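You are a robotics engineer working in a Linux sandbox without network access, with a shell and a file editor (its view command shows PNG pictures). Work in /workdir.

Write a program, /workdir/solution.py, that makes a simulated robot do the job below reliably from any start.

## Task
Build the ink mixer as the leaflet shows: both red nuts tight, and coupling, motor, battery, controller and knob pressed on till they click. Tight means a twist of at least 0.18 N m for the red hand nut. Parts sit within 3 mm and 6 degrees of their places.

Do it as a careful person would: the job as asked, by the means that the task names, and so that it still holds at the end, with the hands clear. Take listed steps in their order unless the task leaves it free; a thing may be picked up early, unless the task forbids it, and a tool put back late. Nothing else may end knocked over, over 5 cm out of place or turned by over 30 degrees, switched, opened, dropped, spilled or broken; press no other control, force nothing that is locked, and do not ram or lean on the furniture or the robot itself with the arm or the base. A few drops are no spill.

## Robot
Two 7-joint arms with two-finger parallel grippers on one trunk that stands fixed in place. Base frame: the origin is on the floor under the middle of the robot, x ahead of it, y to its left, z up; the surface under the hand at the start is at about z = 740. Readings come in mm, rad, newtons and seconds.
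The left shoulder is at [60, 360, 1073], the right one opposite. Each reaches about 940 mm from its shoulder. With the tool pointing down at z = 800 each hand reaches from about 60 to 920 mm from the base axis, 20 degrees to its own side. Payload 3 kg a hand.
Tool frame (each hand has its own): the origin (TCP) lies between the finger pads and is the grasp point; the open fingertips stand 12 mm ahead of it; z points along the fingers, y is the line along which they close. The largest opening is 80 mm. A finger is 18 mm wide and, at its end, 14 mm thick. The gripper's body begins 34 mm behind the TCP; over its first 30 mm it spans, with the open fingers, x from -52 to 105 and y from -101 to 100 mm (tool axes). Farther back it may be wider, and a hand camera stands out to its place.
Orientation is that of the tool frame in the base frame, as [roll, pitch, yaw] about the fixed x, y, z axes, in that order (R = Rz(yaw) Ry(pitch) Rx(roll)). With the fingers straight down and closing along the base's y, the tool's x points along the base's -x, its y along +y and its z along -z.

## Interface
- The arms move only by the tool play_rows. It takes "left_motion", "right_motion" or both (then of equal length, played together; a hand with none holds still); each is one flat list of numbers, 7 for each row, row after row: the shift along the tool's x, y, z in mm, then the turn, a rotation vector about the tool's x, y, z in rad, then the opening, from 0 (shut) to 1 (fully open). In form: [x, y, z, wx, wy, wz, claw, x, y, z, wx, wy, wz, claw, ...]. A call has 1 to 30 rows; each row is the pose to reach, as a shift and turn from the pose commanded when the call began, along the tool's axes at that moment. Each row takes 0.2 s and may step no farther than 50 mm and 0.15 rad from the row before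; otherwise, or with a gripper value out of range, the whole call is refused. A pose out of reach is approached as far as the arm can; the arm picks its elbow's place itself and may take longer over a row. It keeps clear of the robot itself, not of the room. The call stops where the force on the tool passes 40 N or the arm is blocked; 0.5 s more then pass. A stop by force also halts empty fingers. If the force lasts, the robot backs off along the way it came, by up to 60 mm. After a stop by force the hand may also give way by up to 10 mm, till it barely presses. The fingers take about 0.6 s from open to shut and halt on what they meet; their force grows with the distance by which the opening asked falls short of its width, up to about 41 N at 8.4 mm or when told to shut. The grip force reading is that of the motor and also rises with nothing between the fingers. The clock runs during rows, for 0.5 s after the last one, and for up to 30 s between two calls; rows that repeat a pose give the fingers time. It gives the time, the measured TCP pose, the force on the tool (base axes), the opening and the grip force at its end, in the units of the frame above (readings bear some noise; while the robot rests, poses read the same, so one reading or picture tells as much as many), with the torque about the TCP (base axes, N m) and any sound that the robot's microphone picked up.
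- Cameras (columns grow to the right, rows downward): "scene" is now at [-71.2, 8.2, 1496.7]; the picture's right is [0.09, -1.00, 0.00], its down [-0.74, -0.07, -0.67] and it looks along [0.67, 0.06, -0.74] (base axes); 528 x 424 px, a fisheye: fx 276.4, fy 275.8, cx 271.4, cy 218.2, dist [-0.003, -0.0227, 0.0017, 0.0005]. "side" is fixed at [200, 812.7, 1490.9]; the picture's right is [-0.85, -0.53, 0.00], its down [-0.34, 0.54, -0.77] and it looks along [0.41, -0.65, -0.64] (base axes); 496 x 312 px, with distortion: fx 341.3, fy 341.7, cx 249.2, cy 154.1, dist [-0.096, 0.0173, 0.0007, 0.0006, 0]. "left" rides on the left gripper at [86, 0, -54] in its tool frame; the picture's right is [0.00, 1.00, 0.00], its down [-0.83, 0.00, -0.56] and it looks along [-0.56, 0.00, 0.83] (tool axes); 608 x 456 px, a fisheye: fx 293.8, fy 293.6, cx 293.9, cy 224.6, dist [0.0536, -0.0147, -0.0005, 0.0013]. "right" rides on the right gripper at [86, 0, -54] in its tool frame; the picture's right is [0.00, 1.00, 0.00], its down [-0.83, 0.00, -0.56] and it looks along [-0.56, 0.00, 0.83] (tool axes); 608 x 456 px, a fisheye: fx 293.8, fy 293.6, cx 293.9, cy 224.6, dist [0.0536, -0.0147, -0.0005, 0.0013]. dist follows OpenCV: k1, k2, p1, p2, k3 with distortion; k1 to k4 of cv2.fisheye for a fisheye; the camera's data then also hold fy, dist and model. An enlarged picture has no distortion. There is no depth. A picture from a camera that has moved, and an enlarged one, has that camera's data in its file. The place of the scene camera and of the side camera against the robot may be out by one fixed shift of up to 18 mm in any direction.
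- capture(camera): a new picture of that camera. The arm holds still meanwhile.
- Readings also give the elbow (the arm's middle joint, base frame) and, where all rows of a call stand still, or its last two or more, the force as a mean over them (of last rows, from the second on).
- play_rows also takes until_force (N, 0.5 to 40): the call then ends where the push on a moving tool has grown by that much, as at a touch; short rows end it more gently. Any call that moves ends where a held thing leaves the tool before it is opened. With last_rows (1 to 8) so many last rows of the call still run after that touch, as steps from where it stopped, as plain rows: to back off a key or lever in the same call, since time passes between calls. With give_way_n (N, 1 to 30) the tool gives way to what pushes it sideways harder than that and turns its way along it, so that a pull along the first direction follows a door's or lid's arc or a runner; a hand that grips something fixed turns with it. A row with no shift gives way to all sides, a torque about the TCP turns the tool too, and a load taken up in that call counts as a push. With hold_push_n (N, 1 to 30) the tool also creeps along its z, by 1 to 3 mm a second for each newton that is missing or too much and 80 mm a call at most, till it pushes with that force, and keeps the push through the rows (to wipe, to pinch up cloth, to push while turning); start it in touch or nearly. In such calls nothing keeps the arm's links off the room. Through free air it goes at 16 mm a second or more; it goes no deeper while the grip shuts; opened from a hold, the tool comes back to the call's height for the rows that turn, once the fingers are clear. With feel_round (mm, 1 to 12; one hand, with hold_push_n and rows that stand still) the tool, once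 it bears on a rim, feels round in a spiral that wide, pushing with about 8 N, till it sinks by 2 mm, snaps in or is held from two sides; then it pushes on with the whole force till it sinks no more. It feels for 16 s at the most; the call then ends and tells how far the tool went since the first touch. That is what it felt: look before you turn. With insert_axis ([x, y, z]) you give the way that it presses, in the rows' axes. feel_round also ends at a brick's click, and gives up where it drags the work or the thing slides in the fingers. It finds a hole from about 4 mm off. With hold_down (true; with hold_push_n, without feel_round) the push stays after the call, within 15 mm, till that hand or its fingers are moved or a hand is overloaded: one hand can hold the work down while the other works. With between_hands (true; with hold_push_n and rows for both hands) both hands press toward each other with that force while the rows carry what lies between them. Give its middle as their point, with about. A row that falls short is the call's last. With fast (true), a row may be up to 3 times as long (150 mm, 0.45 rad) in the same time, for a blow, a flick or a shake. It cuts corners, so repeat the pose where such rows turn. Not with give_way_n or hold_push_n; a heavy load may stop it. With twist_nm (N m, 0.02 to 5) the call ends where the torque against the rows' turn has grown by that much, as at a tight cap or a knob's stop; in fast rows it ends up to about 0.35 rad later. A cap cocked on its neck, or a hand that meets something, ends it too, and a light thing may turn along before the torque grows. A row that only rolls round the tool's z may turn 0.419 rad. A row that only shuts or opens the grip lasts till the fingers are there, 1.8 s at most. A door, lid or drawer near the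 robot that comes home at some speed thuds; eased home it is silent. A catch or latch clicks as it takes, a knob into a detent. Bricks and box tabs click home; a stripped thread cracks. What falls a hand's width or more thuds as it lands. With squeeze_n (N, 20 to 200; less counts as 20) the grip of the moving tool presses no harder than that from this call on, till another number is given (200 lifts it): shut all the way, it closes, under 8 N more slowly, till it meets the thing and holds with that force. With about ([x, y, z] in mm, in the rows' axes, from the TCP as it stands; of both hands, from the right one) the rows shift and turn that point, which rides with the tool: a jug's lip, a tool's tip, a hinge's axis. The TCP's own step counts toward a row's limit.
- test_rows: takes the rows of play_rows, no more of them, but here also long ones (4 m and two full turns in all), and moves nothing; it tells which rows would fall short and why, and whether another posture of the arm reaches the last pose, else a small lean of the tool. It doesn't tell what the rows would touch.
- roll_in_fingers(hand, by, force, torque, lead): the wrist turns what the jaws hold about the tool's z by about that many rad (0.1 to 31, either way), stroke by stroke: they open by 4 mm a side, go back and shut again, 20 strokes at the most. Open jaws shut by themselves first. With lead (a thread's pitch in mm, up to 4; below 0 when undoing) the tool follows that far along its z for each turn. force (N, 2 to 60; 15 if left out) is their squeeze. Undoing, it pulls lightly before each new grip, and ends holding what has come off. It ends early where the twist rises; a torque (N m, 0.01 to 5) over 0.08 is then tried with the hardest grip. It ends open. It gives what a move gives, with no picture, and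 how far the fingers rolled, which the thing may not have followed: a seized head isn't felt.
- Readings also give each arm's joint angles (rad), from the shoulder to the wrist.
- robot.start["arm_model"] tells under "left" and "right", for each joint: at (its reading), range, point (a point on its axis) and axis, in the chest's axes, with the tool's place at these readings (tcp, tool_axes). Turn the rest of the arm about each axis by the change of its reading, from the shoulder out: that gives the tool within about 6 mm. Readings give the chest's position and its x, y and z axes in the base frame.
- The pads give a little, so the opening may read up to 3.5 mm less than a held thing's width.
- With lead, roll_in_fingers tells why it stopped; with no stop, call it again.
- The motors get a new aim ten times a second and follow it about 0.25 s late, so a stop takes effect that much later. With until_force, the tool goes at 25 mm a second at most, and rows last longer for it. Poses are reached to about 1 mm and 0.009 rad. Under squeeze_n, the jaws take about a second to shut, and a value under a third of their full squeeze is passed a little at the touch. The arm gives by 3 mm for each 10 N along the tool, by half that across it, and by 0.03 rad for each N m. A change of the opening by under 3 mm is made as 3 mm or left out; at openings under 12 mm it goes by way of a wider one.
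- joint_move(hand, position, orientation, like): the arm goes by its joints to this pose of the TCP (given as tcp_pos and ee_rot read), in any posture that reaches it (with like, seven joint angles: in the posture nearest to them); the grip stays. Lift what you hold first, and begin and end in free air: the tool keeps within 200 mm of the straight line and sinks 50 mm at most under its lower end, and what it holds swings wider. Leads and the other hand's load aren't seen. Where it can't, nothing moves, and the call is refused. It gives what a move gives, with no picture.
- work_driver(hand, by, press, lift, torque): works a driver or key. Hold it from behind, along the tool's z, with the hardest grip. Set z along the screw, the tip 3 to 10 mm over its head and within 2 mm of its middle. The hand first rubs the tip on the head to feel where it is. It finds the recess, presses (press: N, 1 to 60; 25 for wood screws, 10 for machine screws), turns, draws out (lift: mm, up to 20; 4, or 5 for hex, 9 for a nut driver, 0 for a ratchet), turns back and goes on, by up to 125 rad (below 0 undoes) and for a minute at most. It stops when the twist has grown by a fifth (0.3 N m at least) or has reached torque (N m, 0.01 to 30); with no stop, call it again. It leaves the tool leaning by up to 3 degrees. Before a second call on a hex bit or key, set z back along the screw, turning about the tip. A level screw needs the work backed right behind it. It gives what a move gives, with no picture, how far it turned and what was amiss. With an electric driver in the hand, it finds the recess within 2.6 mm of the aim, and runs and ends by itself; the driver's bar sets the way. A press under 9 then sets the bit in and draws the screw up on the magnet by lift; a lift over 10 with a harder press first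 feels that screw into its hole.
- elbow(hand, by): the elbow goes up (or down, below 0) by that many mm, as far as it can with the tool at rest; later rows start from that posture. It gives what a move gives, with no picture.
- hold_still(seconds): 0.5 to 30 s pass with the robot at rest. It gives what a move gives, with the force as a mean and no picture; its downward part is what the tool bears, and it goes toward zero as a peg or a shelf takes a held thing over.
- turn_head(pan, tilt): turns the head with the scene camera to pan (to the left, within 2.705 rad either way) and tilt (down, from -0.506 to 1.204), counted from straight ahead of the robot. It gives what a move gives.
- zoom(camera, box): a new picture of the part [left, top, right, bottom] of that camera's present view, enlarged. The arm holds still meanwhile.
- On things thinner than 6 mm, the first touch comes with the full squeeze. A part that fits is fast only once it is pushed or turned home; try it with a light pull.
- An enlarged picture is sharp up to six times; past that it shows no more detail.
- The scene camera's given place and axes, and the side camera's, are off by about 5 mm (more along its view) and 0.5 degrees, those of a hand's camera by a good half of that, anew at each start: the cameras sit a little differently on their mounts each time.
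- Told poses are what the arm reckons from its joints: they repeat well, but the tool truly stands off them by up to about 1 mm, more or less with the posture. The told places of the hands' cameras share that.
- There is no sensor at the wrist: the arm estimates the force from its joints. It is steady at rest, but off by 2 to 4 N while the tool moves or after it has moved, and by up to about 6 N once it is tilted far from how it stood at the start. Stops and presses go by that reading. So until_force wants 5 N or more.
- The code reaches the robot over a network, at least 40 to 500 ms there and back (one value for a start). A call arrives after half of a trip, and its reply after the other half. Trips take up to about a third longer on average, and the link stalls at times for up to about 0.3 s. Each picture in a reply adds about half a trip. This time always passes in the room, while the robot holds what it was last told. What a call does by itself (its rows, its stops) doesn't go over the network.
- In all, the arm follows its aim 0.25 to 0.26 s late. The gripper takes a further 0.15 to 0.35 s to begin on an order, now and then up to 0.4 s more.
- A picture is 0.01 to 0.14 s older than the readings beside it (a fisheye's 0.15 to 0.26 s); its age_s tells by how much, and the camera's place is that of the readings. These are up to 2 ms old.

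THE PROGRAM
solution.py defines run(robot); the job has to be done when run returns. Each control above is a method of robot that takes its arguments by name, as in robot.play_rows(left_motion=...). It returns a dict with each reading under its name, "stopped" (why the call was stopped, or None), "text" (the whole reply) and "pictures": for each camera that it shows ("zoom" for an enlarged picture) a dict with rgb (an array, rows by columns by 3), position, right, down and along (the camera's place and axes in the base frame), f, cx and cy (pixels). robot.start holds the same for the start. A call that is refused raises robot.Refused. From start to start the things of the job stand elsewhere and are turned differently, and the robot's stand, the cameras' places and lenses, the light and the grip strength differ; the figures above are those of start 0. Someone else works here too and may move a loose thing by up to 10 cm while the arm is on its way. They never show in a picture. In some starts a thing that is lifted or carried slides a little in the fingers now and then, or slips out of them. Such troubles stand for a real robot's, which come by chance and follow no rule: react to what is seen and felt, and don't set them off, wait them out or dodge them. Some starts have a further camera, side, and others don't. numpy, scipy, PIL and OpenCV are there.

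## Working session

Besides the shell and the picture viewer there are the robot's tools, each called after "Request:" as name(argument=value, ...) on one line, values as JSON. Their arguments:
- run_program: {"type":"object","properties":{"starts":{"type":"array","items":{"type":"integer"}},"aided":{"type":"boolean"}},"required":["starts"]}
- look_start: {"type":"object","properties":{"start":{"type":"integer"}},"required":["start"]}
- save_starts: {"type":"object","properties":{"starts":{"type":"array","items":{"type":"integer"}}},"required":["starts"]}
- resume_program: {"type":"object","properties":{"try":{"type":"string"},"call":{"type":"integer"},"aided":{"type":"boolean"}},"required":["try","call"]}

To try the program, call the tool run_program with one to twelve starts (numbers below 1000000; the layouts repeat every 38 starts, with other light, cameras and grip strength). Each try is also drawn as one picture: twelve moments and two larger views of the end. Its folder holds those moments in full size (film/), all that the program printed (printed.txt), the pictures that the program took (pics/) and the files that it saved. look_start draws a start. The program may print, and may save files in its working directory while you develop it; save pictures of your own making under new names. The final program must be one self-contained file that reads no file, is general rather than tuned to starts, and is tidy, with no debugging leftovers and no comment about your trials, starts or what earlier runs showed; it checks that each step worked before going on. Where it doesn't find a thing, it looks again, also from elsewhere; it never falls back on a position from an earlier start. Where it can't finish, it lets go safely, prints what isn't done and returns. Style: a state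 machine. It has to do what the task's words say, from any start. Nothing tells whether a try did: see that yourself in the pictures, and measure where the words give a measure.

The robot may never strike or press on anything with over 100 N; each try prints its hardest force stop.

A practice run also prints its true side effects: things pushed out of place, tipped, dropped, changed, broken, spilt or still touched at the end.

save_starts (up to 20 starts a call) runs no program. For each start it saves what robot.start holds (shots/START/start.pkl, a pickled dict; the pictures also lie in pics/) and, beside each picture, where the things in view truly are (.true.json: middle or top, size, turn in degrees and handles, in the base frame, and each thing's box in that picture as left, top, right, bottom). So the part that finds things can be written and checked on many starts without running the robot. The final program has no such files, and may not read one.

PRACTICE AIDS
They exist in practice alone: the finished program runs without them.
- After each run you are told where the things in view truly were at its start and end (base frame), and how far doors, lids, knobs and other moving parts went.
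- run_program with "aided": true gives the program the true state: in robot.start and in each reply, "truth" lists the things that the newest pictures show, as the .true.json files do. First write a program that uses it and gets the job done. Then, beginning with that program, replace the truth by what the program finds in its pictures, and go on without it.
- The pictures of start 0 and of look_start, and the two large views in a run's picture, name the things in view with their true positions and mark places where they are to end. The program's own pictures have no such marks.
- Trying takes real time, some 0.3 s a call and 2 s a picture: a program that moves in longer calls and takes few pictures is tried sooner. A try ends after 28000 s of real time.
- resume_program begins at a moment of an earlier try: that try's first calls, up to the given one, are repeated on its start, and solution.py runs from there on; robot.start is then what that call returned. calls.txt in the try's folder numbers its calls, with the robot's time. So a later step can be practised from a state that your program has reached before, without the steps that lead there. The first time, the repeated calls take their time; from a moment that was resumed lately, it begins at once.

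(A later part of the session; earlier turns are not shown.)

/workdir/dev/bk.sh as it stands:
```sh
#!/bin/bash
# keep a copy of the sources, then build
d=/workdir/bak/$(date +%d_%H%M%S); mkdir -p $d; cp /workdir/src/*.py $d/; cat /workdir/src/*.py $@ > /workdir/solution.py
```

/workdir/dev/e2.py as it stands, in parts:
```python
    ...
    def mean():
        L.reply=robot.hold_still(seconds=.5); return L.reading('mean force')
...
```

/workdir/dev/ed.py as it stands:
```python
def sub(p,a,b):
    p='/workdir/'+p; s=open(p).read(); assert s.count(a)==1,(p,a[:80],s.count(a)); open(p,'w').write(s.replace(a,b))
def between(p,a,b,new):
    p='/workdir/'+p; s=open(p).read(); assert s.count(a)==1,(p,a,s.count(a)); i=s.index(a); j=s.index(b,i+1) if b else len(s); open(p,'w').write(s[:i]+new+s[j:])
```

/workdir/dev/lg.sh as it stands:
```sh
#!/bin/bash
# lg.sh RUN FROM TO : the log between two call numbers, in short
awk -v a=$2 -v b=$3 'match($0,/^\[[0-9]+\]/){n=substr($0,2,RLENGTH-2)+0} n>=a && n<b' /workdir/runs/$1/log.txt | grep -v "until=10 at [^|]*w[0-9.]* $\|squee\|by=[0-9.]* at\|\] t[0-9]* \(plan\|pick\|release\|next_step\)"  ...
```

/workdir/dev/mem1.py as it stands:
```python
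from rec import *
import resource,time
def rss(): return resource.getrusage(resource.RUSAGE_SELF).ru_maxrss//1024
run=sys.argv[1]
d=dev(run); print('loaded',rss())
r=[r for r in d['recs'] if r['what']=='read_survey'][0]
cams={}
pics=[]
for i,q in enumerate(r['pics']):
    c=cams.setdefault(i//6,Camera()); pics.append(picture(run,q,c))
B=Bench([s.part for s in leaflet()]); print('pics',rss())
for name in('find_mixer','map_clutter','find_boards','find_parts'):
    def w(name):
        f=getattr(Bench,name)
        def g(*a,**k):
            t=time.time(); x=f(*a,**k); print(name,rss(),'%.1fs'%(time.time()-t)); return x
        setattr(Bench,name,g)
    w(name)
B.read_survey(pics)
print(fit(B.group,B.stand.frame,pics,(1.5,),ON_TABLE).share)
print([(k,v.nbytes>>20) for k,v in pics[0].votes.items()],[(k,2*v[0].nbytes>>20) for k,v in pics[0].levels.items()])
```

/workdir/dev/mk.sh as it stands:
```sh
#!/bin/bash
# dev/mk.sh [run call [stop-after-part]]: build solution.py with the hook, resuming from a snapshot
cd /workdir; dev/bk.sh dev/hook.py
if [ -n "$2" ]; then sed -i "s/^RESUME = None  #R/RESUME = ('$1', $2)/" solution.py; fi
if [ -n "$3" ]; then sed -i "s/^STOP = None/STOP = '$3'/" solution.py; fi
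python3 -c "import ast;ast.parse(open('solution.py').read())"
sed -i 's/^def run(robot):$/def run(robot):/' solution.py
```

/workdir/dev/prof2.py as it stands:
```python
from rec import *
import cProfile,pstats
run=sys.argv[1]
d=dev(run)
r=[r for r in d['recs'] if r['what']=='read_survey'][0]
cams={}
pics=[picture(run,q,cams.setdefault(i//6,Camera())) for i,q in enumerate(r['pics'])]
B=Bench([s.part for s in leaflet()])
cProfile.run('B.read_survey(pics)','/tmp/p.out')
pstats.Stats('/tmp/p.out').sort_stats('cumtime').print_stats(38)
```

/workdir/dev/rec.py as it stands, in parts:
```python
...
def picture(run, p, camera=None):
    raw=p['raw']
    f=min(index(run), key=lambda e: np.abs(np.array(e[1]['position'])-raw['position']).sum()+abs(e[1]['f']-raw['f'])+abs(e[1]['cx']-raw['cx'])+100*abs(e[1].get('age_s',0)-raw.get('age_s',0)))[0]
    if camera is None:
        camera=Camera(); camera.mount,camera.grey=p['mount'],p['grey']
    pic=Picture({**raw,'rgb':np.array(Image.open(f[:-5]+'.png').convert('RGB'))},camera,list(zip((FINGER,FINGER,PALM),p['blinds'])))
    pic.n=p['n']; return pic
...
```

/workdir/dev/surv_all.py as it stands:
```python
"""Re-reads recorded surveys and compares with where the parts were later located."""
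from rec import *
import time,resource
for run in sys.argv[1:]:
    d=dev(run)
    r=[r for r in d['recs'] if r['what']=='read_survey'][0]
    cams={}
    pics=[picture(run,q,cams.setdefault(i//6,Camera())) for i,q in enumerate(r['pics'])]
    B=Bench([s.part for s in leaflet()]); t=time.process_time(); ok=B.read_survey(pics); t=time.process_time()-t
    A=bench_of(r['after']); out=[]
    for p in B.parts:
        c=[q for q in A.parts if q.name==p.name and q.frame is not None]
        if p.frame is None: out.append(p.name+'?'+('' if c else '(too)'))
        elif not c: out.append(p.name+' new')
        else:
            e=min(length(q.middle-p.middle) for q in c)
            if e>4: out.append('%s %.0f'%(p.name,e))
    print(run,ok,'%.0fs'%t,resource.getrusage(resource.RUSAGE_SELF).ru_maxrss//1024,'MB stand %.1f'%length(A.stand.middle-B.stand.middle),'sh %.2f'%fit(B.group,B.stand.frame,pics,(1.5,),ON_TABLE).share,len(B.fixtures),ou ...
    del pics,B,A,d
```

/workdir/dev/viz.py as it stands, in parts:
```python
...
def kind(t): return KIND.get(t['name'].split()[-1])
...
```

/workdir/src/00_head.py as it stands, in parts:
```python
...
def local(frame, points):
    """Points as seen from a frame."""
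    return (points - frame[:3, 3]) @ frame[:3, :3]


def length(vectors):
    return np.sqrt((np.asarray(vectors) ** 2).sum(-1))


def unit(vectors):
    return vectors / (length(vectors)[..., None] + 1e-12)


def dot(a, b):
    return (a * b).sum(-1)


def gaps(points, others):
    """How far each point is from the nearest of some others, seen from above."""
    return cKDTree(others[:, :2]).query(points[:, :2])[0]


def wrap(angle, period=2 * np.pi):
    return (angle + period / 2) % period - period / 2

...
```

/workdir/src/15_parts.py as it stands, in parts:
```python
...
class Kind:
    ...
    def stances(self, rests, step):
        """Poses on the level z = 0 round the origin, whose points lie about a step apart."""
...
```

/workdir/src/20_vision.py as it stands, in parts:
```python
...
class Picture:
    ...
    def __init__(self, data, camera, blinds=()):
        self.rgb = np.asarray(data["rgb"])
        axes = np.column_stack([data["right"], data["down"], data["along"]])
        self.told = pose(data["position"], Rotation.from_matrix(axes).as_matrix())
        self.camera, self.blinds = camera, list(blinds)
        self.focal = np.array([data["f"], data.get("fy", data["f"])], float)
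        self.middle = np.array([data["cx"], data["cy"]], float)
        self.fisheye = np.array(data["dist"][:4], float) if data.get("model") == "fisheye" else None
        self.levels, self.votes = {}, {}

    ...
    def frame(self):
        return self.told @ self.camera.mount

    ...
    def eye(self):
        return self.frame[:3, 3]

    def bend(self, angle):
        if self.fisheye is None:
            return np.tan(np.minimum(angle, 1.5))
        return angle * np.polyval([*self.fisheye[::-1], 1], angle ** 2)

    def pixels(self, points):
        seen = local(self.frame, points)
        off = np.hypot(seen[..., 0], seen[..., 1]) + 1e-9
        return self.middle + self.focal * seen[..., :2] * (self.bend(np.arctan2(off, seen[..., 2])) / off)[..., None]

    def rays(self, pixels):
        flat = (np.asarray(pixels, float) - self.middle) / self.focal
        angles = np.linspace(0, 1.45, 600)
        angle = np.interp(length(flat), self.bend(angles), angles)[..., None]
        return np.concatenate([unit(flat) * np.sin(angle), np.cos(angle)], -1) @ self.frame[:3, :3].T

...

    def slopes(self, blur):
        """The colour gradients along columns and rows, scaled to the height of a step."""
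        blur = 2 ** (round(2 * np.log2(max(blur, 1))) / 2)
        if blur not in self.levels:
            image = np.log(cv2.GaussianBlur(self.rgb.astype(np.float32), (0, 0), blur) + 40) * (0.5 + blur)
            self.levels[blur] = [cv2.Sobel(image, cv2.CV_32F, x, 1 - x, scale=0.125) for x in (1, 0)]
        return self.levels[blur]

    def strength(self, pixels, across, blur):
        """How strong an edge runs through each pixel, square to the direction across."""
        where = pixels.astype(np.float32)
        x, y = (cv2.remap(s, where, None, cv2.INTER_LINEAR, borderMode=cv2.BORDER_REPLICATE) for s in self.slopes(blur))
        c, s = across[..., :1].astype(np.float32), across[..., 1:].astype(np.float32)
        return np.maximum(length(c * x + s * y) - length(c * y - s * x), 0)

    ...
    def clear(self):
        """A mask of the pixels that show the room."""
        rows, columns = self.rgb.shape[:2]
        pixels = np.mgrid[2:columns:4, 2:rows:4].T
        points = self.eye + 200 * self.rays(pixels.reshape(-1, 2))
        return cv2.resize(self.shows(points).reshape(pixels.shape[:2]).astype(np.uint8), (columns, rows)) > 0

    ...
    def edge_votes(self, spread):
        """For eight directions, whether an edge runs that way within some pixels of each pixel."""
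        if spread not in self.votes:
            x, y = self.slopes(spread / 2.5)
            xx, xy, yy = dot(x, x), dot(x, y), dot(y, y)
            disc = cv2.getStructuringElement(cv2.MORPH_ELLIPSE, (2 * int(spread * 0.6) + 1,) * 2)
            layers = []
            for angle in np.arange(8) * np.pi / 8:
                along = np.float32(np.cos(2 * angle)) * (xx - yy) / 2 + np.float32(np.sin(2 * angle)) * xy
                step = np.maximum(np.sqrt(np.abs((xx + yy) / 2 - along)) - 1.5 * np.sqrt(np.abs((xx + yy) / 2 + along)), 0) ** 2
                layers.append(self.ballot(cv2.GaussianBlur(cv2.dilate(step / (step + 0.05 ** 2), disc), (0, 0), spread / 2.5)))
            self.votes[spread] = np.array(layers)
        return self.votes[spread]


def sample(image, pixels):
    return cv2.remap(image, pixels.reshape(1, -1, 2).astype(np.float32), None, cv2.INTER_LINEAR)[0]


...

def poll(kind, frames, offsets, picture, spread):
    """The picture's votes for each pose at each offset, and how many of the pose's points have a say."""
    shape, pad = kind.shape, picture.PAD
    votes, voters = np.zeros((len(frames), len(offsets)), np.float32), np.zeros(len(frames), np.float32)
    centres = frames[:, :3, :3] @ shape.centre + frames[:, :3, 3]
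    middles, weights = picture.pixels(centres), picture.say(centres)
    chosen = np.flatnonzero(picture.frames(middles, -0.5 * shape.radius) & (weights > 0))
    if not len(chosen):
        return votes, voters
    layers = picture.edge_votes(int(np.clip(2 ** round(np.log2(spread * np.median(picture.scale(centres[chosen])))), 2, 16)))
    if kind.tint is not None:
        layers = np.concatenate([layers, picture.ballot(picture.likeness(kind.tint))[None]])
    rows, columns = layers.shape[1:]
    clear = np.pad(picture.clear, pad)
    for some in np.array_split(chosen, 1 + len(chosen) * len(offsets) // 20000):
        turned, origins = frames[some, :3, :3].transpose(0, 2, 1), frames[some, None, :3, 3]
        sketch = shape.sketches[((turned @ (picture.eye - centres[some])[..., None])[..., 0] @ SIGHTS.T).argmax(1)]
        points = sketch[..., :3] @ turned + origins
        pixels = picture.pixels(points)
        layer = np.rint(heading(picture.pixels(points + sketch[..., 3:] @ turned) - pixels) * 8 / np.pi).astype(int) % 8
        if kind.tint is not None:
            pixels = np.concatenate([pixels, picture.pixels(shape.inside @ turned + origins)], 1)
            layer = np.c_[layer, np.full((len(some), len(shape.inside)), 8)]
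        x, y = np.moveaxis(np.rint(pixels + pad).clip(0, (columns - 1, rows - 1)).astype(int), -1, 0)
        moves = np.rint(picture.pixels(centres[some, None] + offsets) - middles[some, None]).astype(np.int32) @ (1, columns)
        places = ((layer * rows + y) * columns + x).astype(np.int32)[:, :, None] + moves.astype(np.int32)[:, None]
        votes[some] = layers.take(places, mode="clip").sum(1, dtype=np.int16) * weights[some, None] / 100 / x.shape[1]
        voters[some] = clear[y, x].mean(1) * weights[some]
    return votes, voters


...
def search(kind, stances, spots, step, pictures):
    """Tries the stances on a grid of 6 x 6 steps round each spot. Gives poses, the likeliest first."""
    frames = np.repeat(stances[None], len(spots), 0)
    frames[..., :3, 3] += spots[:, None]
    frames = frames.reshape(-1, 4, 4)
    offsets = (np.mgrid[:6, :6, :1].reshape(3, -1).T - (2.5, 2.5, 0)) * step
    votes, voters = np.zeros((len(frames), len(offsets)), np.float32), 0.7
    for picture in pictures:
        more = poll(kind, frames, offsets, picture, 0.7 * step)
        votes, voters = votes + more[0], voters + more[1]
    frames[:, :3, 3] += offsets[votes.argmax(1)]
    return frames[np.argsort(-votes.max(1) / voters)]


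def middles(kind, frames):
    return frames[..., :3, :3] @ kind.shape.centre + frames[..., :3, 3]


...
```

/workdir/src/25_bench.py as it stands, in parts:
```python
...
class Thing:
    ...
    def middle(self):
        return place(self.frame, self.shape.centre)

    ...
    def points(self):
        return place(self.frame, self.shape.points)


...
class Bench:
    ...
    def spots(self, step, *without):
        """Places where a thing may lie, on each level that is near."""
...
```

```bash
cd /workdir/dev; python3 - <<'E'
from ed import *
sub('src/00_head.py','''def length(vectors):
    return np.sqrt((np.asarray(vectors) ** 2).sum(-1))


def unit(vectors):
    return vectors / (length(vectors)[..., None] + 1e-12)


def dot(a, b):
    return (a * b).sum(-1)
''','''def dot(a, b):
    return np.einsum("...i,...i->...", a, b)


def length(vectors):
    return np.sqrt(dot(vectors, vectors))


def unit(vectors):
    return vectors / (length(vectors)[..., None] + 1e-12)
''')
between('src/20_vision.py','    def slopes(self, blur):','        c, s = across','''    def slopes(self, blur):
        """The colour gradients along columns and rows, scaled to the height of a step."""
        image = np.log(cv2.GaussianBlur(self.rgb.astype(np.float32), (0, 0), blur) + 40) * (0.5 + blur)
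        return [cv2.Sobel(image, cv2.CV_32F, x, 1 - x, scale=0.125) for x in (1, 0)]

    def strength(self, pixels, across, blur):
        """How strong an edge runs through each pixel, square to the direction across."""
        blur, where, unity = half_octave(blur), pixels.astype(np.float32), np.float32(2 ** 13)
        if blur not in self.levels:
            self.levels[blur] = [(unity * slope).astype(np.int16) for slope in self.slopes(blur)]
        x, y = (cv2.remap(s, where, None, cv2.INTER_LINEAR, borderMode=cv2.BORDER_REPLICATE) / unity for s in self.levels[blur])
''')
sub('src/20_vision.py','x, y = self.slopes(spread / 2.5)','x, y = self.slopes(half_octave(spread / 2.5))')
sub('src/20_vision.py','''def sample(image, pixels):''','''def half_octave(blur):
    return 2 ** (round(2 * np.log2(max(blur, 1))) / 2)


def sample(image, pixels):''')
sub('src/20_vision.py','''        moves = np.rint(picture.pixels(centres[some, None] + offsets) - middles[some, None]).astype(np.int32) @ (1, columns)
        places = ((layer * rows + y) * columns + x).astype(np.int32)[:, :, None] + moves.astype(np.int32)[:, None]
''','''        drift = picture.pixels(centres[some, None] + np.eye(3)) - middles[some, None]
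        moves = (np.rint(offsets @ drift) @ (1, columns)).astype(np.intp)
        places = ((layer * rows + y) * columns + x)[:, :, None] + moves[:, None]
''')
sub('src/20_vision.py','1 + len(chosen) * len(offsets) // 20000','1 + len(chosen) * len(offsets) // 6000')
E
python3 mem1.py 025_start83;python3 prof2.py 025_start83 | cut -c1-150 | head -32
```

```text
loaded 95
pics 110
find_mixer 242 1.7s
map_clutter 247 0.3s
find_boards 306 3.2s
find_parts 422 28.5s
0.7187149564473178
[(4, 3), (2, 3)] [(1.0, 3)]
Sat Jan  2 04:23:48 2027    /tmp/p.out

         8901029 function calls (8898061 primitive calls) in 37.674 seconds

   Ordered by: cumulative time
   List reduced from 365 to 38 due to restriction <38>

   ncalls  tottime  percall  cumtime  percall filename:lineno(function)
        1    0.000    0.000   37.674   37.674 {built-in method builtins.exec}
        1    0.000    0.000   37.674   37.674 <string>:1(<module>)
        1    0.041    0.041   37.674   37.674 /workdir/src/25_bench.py:112(read_survey)
        1    0.002    0.002   31.790   31.790 /workdir/src/25_bench.py:180(find_parts)
       14    0.119    0.008   28.836    2.060 /workdir/src/20_vision.py:294(search)
      168    8.760    0.052   28.632    0.170 /workdir/src/20_vision.py:252(poll)
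    57280    6.369    0.000    9.140    0.000 /workdir/src/20_vision.py:39(pixels)
      188    0.010    0.000    6.371    0.034 /workdir/src/20_vision.py:322(appraise)
      190    0.039    0.000    6.025    0.032 /workdir/src/20_vision.py:209(fit)
       60    0.003    0.000    5.970    0.099 /workdir/src/20_vision.py:337(identify)
     3708    0.110    0.000    5.072    0.001 /workdir/src/20_vision.py:143(__init__)
     4154    0.007    0.000    4.738    0.001 /workdir/src/20_vision.py:218(<genexpr>)
     7908    0.795    0.000    4.027    0.001 /workdir/src/10_shapes.py:170(edges)
        1    0.000    0.000    3.531    3.531 /workdir/src/25_bench.py:169(find_boards)
    15459    3.250    0.000    3.250    0.000 {method 'take' of 'numpy.ndarray' objects}
   112592    2.429    0.000    2.429    0.000 {method 'reduce' of 'numpy.ufunc' objects}
       14    0.065    0.005    2.422    0.173 /workdir/src/10_shapes.py:154(sketches)
    17544    0.061    0.000    2.336    0.000 /workdir/src/10_shapes.py:167(hides)
    43011    1.600    0.000    2.152    0.000 /workdir/src/10_shapes.py:95(hides)
   231052    0.307    0.000    2.127    0.000 /workdir/src/00_head.py:63(dot)
     5076    0.156    0.000    1.961    0.000 /workdir/src/20_vision.py:62(shows)
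     1401    1.070    0.001    1.905    0.001 /workdir/src/20_vision.py:101(likeness)
    35016    0.021    0.000    1.884    0.000 {method 'sum' of 'numpy.ndarray' objects}
```

```bash
cd /workdir/dev; python3 - <<'E'
from ed import *
between('src/20_vision.py','        seen = local(self.frame, points)\n        off','    def rays','''        frame, focal, middle = (each.astype(np.result_type(points, np.float32)) for each in (self.frame, self.focal, self.middle))
        x, y, z = (frame[:3, :3].T @ (points.reshape(-1, 3).T - frame[:3, 3:])).reshape(3, *points.shape[:-1])
        off = np.sqrt(x * x + y * y) + 1e-9
        stretch = self.bend(np.arctan2(off, z)) / off
        return np.stack([middle[0] + focal[0] * stretch * x, middle[1] + focal[1] * stretch * y], -1)

''')
sub('src/20_vision.py','np.array(data["dist"][:4], float) if','np.array(data["dist"][:4], np.float32) if')
sub('src/20_vision.py','np.polyval([*self.fisheye[::-1], 1], angle ** 2)','(1 + angle ** 2 * np.polyval(self.fisheye[::-1], angle ** 2))')
between('src/20_vision.py','def poll(','    centres = frames','''def poll(kind, frames, offsets, picture, spread, votes, voters):
    """Adds to votes what a picture says of each pose at each offset, and to voters how much of a say it has."""
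    shape, pad = kind.shape, picture.PAD
''')
sub('src/20_vision.py','''    if not len(chosen):
        return votes, voters
''','''    if not len(chosen):
        return
''')
sub('src/20_vision.py','''        votes[some] = layers.take(places, mode="clip").sum(1, dtype=np.int16) * weights[some, None] / 100 / x.shape[1]
        voters[some] = clear[y, x].mean(1) * weights[some]
    return votes, voters
''','''        votes[some] += layers.take(places, mode="clip").sum(1, dtype=np.int16) * (weights[some, None] / 100 / x.shape[1])
        voters[some] += clear[y, x].mean(1) * weights[some]
''')
between('src/20_vision.py','    frames = np.repeat(stances[None]','def middles','''    frames = np.repeat(stances[None].astype(np.float32), len(spots), 0)
    frames[..., :3, 3] += spots[:, None]
    frames = frames.reshape(-1, 4, 4)
    offsets = (np.mgrid[:6, :6, :1].reshape(3, -1).T - (2.5, 2.5, 0)) * step
    votes, voters = np.zeros((len(frames), len(offsets)), np.float32), np.full(len(frames), 0.7)
    for picture in pictures:
        poll(kind, frames, offsets, picture, 0.7 * step, votes, voters)
    frames[:, :3, 3] += offsets[votes.argmax(1)]
    return frames[np.argsort(-votes.max(1) / voters)[:20000]].astype(float)


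''')
sub('src/20_vision.py','picture.pixels(shape.inside @ turned + origins)','picture.pixels(shape.inside.astype(np.float32) @ turned + origins)')
E
python3 mem1.py 025_start83;python3 prof2.py 025_start83 | cut -c1-150 | head -32; which line_profiler kernprof
```

```text
loaded 95
pics 110
find_mixer 243 1.5s
map_clutter 247 0.3s
find_boards 292 2.5s
find_parts 356 22.6s
0.7186903377281455
[(4, 3), (2, 3)] [(1.0, 3)]
Sat Jan  2 04:25:04 2027    /tmp/p.out

         10050736 function calls (10047768 primitive calls) in 29.976 seconds

   Ordered by: cumulative time
   List reduced from 366 to 38 due to restriction <38>

   ncalls  tottime  percall  cumtime  percall filename:lineno(function)
        1    0.000    0.000   29.976   29.976 {built-in method builtins.exec}
        1    0.000    0.000   29.976   29.976 <string>:1(<module>)
        1    0.038    0.038   29.976   29.976 /workdir/src/25_bench.py:112(read_survey)
        1    0.002    0.002   25.200   25.200 /workdir/src/25_bench.py:180(find_parts)
       14    0.018    0.001   21.168    1.512 /workdir/src/20_vision.py:294(search)
      168    7.291    0.043   21.075    0.125 /workdir/src/20_vision.py:254(poll)
      188    0.010    0.000    6.477    0.034 /workdir/src/20_vision.py:321(appraise)
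      190    0.039    0.000    6.097    0.032 /workdir/src/20_vision.py:211(fit)
       60    0.003    0.000    6.052    0.101 /workdir/src/20_vision.py:336(identify)
     3708    0.110    0.000    5.143    0.001 /workdir/src/20_vision.py:145(__init__)
     4154    0.008    0.000    4.831    0.001 /workdir/src/20_vision.py:220(<genexpr>)
    57280    2.412    0.000    4.384    0.000 /workdir/src/20_vision.py:39(pixels)
     7908    0.787    0.000    3.967    0.001 /workdir/src/10_shapes.py:170(edges)
    15459    2.817    0.000    2.817    0.000 {method 'take' of 'numpy.ndarray' objects}
        1    0.000    0.000    2.716    2.716 /workdir/src/25_bench.py:169(find_boards)
       14    0.065    0.005    2.409    0.172 /workdir/src/10_shapes.py:154(sketches)
   112592    2.345    0.000    2.345    0.000 {method 'reduce' of 'numpy.ufunc' objects}
    17544    0.060    0.000    2.295    0.000 /workdir/src/10_shapes.py:167(hides)
    43011    1.578    0.000    2.119    0.000 /workdir/src/10_shapes.py:95(hides)
   231052    0.300    0.000    2.080    0.000 /workdir/src/00_head.py:63(dot)
     5076    0.156    0.000    1.981    0.000 /workdir/src/20_vision.py:64(shows)
     1401    1.063    0.001    1.883    0.001 /workdir/src/20_vision.py:103(likeness)
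    35016    0.019    0.000    1.814    0.000 {method 'sum' of 'numpy.ndarray' objects}which: no line_profiler in (/usr/local/sbin:/usr/local/bin:/usr/sbin:/usr/bin:/sbin:/bin)
which: no kernprof in (/usr/local/sbin:/usr/local/bin:/usr/sbin:/usr/bin:/sbin:/bin)
```

```bash
cd /workdir/dev; (python3 surv_all.py 022_start1 022_start2 022_start3 022_start6 023_start39 023_start40 023_start52 023_start64 > /tmp/a.txt 2>&1 &) ; python3 surv_all.py 024_start42 024_start51 024_start55 024_start60 024_start63 024_start75 025_start83 025_start91 > /tmp/b.txt 2>&1; sleep 20; cat /tmp/a.txt /tmp/b.txt; dev=1; cd ..; dev/lg.sh 025_start83 27 42 200
```

```text
022_start1 True 29s 353 MB stand 0.0 sh 0.68 3 []
022_start2 True 26s 368 MB stand 0.0 sh 0.71 3 []
022_start3 True 27s 368 MB stand 0.0 sh 0.67 3 []
022_start6 True 27s 368 MB stand 0.0 sh 0.67 3 []
023_start39 True 28s 368 MB stand 0.0 sh 0.69 3 []
023_start40 True 27s 375 MB stand 0.0 sh 0.68 3 []
023_start52 True 27s 375 MB stand 0.0 sh 0.71 3 []
023_start64 True 28s 375 MB stand 0.0 sh 0.67 3 []
024_start42 True 29s 352 MB stand 0.0 sh 0.63 3 []
024_start51 True 26s 362 MB stand 0.0 sh 0.72 3 []
024_start55 True 27s 371 MB stand 0.0 sh 0.72 3 []
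024_start60 True 28s 371 MB stand 0.0 sh 0.71 3 []
024_start63 True 27s 371 MB stand 0.0 sh 0.71 3 []
024_start75 True 27s 371 MB stand 0.0 sh 0.70 3 []
025_start83 True 28s 373 MB stand 0.0 sh 0.72 3 []
025_start91 True 29s 373 MB stand 0.0 sh 0.70 3 []
[27] t68 clear_lane 
[27] t68 draw_stand 
track_mixer [31] True sh0.76 d[-0.7, 0.5, -0.2] rot[0.0, 2.0, 3.0]
#36 l  at [593.1, 57.2, 766.8] F[-5.0, 0.0, 1.0] w25.0 row 11: the force on the tool passed its limit at 48 N (the readings are from after the stop)
track_mixer [39] True sh0.69 d[1.4, -1.0, 0.0] rot[-0.0, 0.0, -92.0]
[39] t101 draw_stand 
track_mixer [41] True sh0.83 d[0.6, -0.3, -0.3] rot[1.0, -2.0, -1.0]
track_mixer [49] True sh0.82 d[-1.0, -0.7, 0.1] rot[1.0, 1.0, 10.0]
```

```bash
cd /workdir; grep -H "passed its limit" runs/02[2-5]*/log.txt | cut -c1-220; sed -n 30,42p runs/025_start83/calls.txt | cut -c1-300; dev/lg.sh 025_start91 27 42 200
```

```text
runs/022_start2/log.txt:     #34 l  at [740.3, 93.2, 768.1] F[-2.0, -1.0, 2.0] w25.0 row 1 (left hand): the force on the tool passed its limit at 40 N (the readings are from after the stop)
runs/022_start2/log.txt:     #381 r  at [502.0, 352.2, 801.2] F[0.0, -1.0, -1.0] w58.3 row 1 (right hand): the force on the tool passed its limit at 40 N (the readings are from after the stop)
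runs/023_start39/log.txt:     #87 l  at [628.4, 148.4, 774.1] F[0.0, -2.0, 2.0] w28.7 row 12 (left hand): the force on the tool passed its limit at 40 N (the readings are from after the stop)
runs/023_start39/log.txt:     #96 l  at [627.8, 147.8, 768.1] F[-2.0, 1.0, 1.0] w25.5 row 1 (left hand): the force on the tool passed its limit at 40 N (the readings are from after the stop)
runs/023_start52/log.txt:     #36 l  at [604.8, 82.0, 768.0] F[-2.0, -2.0, -1.0] w26.6 row 13 (left hand): the force on the tool passed its limit at 40 N (the readings are from after the stop)
runs/024_start51/log.txt:     #375 l  at [581.0, 359.0, 805.7] F[-4.0, 7.0, 8.0] w58.1 row 1 (left hand): the force on the tool passed its limit at 43 N (the readings are from after the stop)
runs/024_start55/log.txt:     #142 l squee=200 at [563.1, 555.6, 822.6] F[0.0, 3.0, 1.0] w12.0 row 1 (left hand): the force on the tool passed its limit at 40 N (the readings are from after the stop)
runs/024_start55/log.txt:     #391 l  at [600.9, 270.9, 805.7] F[2.0, 4.0, 3.0] w57.8 row 1 (left hand): the force on the tool passed its limit at 40 N (the readings are from after the stop)
runs/024_start60/log.txt:     #36 l  at [557.3, 115.6, 782.0] F[6.0, -4.0, 2.0] w24.4 row 28 (left hand): the force on the tool passed its limit at 42 N (the readings are from after the stop)
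runs/024_start63/log.txt:     #36 l  at [679.4, 144.5, 771.7] F[-4.0, -4.0, 0.0] w26.0 row 13 (left hand): the force on the tool passed its limit at 40 N (the readings are from after the stop)
runs/024_start75/log.txt:     #36 l  at [636.4, 27.6, 770.8] F[-2.0, -1.0, -1.0] w25.8 row 10 (left hand): the force on the tool passed its limit at 40 N (the readings are from after the stop)
runs/024_start75/log.txt:     #347 r  at [419.9, 10.8, 801.5] F[2.0, 1.0, 1.0] w57.8 row 1 (right hand): the force on the tool passed its limit at 40 N (the readings are from after the stop)
runs/025_start83/log.txt:     #36 l  at [593.1, 57.2, 766.8] F[-5.0, 0.0, 1.0] w25.0 row 11 (left hand): the force on the tool passed its limit at 48 N (the readings are from after the stop)
runs/025_start91/log.txt:     #36 l  at [620.1, 155.0, 775.4] F[0.0, 0.0, -1.0] w29.4 row 13 (left hand): the force on the tool passed its limit at 40 N (the readings are from after the stop)
30 83.9 s play_rows
31 84.5 s zoom
32 86.9 s play_rows
33 89.7 s play_rows
34 91.5 s play_rows
35 93.4 s play_rows
36 96.6 s play_rows
37 98.5 s play_rows
38 101.1 s play_rows
39 101.7 s zoom
40 107.3 s play_rows
41 108.0 s zoom
42 110.3 s play_rows
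[27] t64 clear_lane 
[27] t64 draw_stand 
track_mixer [31] True sh0.78 d[-0.1, 0.6, -0.2] rot[-1.0, -0.0, 3.0]
#36 l  at [620.1, 155.0, 775.4] F[0.0, 0.0, -1.0] w29.4 row 13: the force on the tool passed its limit at 40 N (the readings are from after the stop)
track_mixer [39] True sh0.68 d[-0.0, -1.9, 0.0] rot[0.0, -1.0, -292.0]
[39] t93 draw_stand 
track_mixer [41] True sh0.84 d[0.1, -0.6, -0.1] rot[-3.0, 1.0, 1.0]
track_mixer [49] True sh0.83 d[1.2, 1.4, 0.0] rot[1.0, 0.0, 10.0]
```

View /workdir/runs/025_start83/film.png

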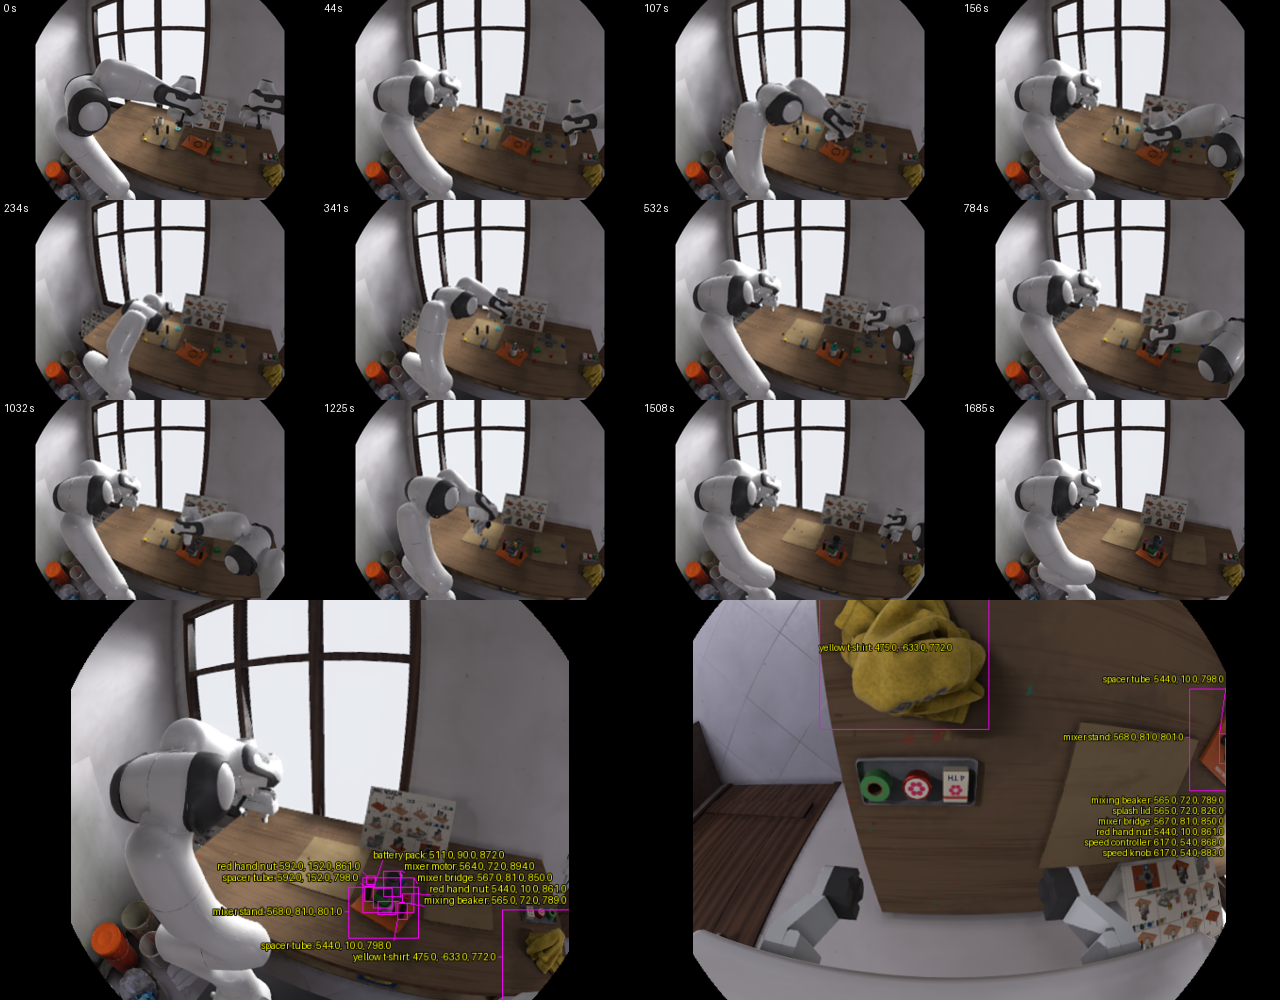

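```bash
cd /workdir; dev/mk.sh; python3 -c "import solution"
```

```text
(no output)
```

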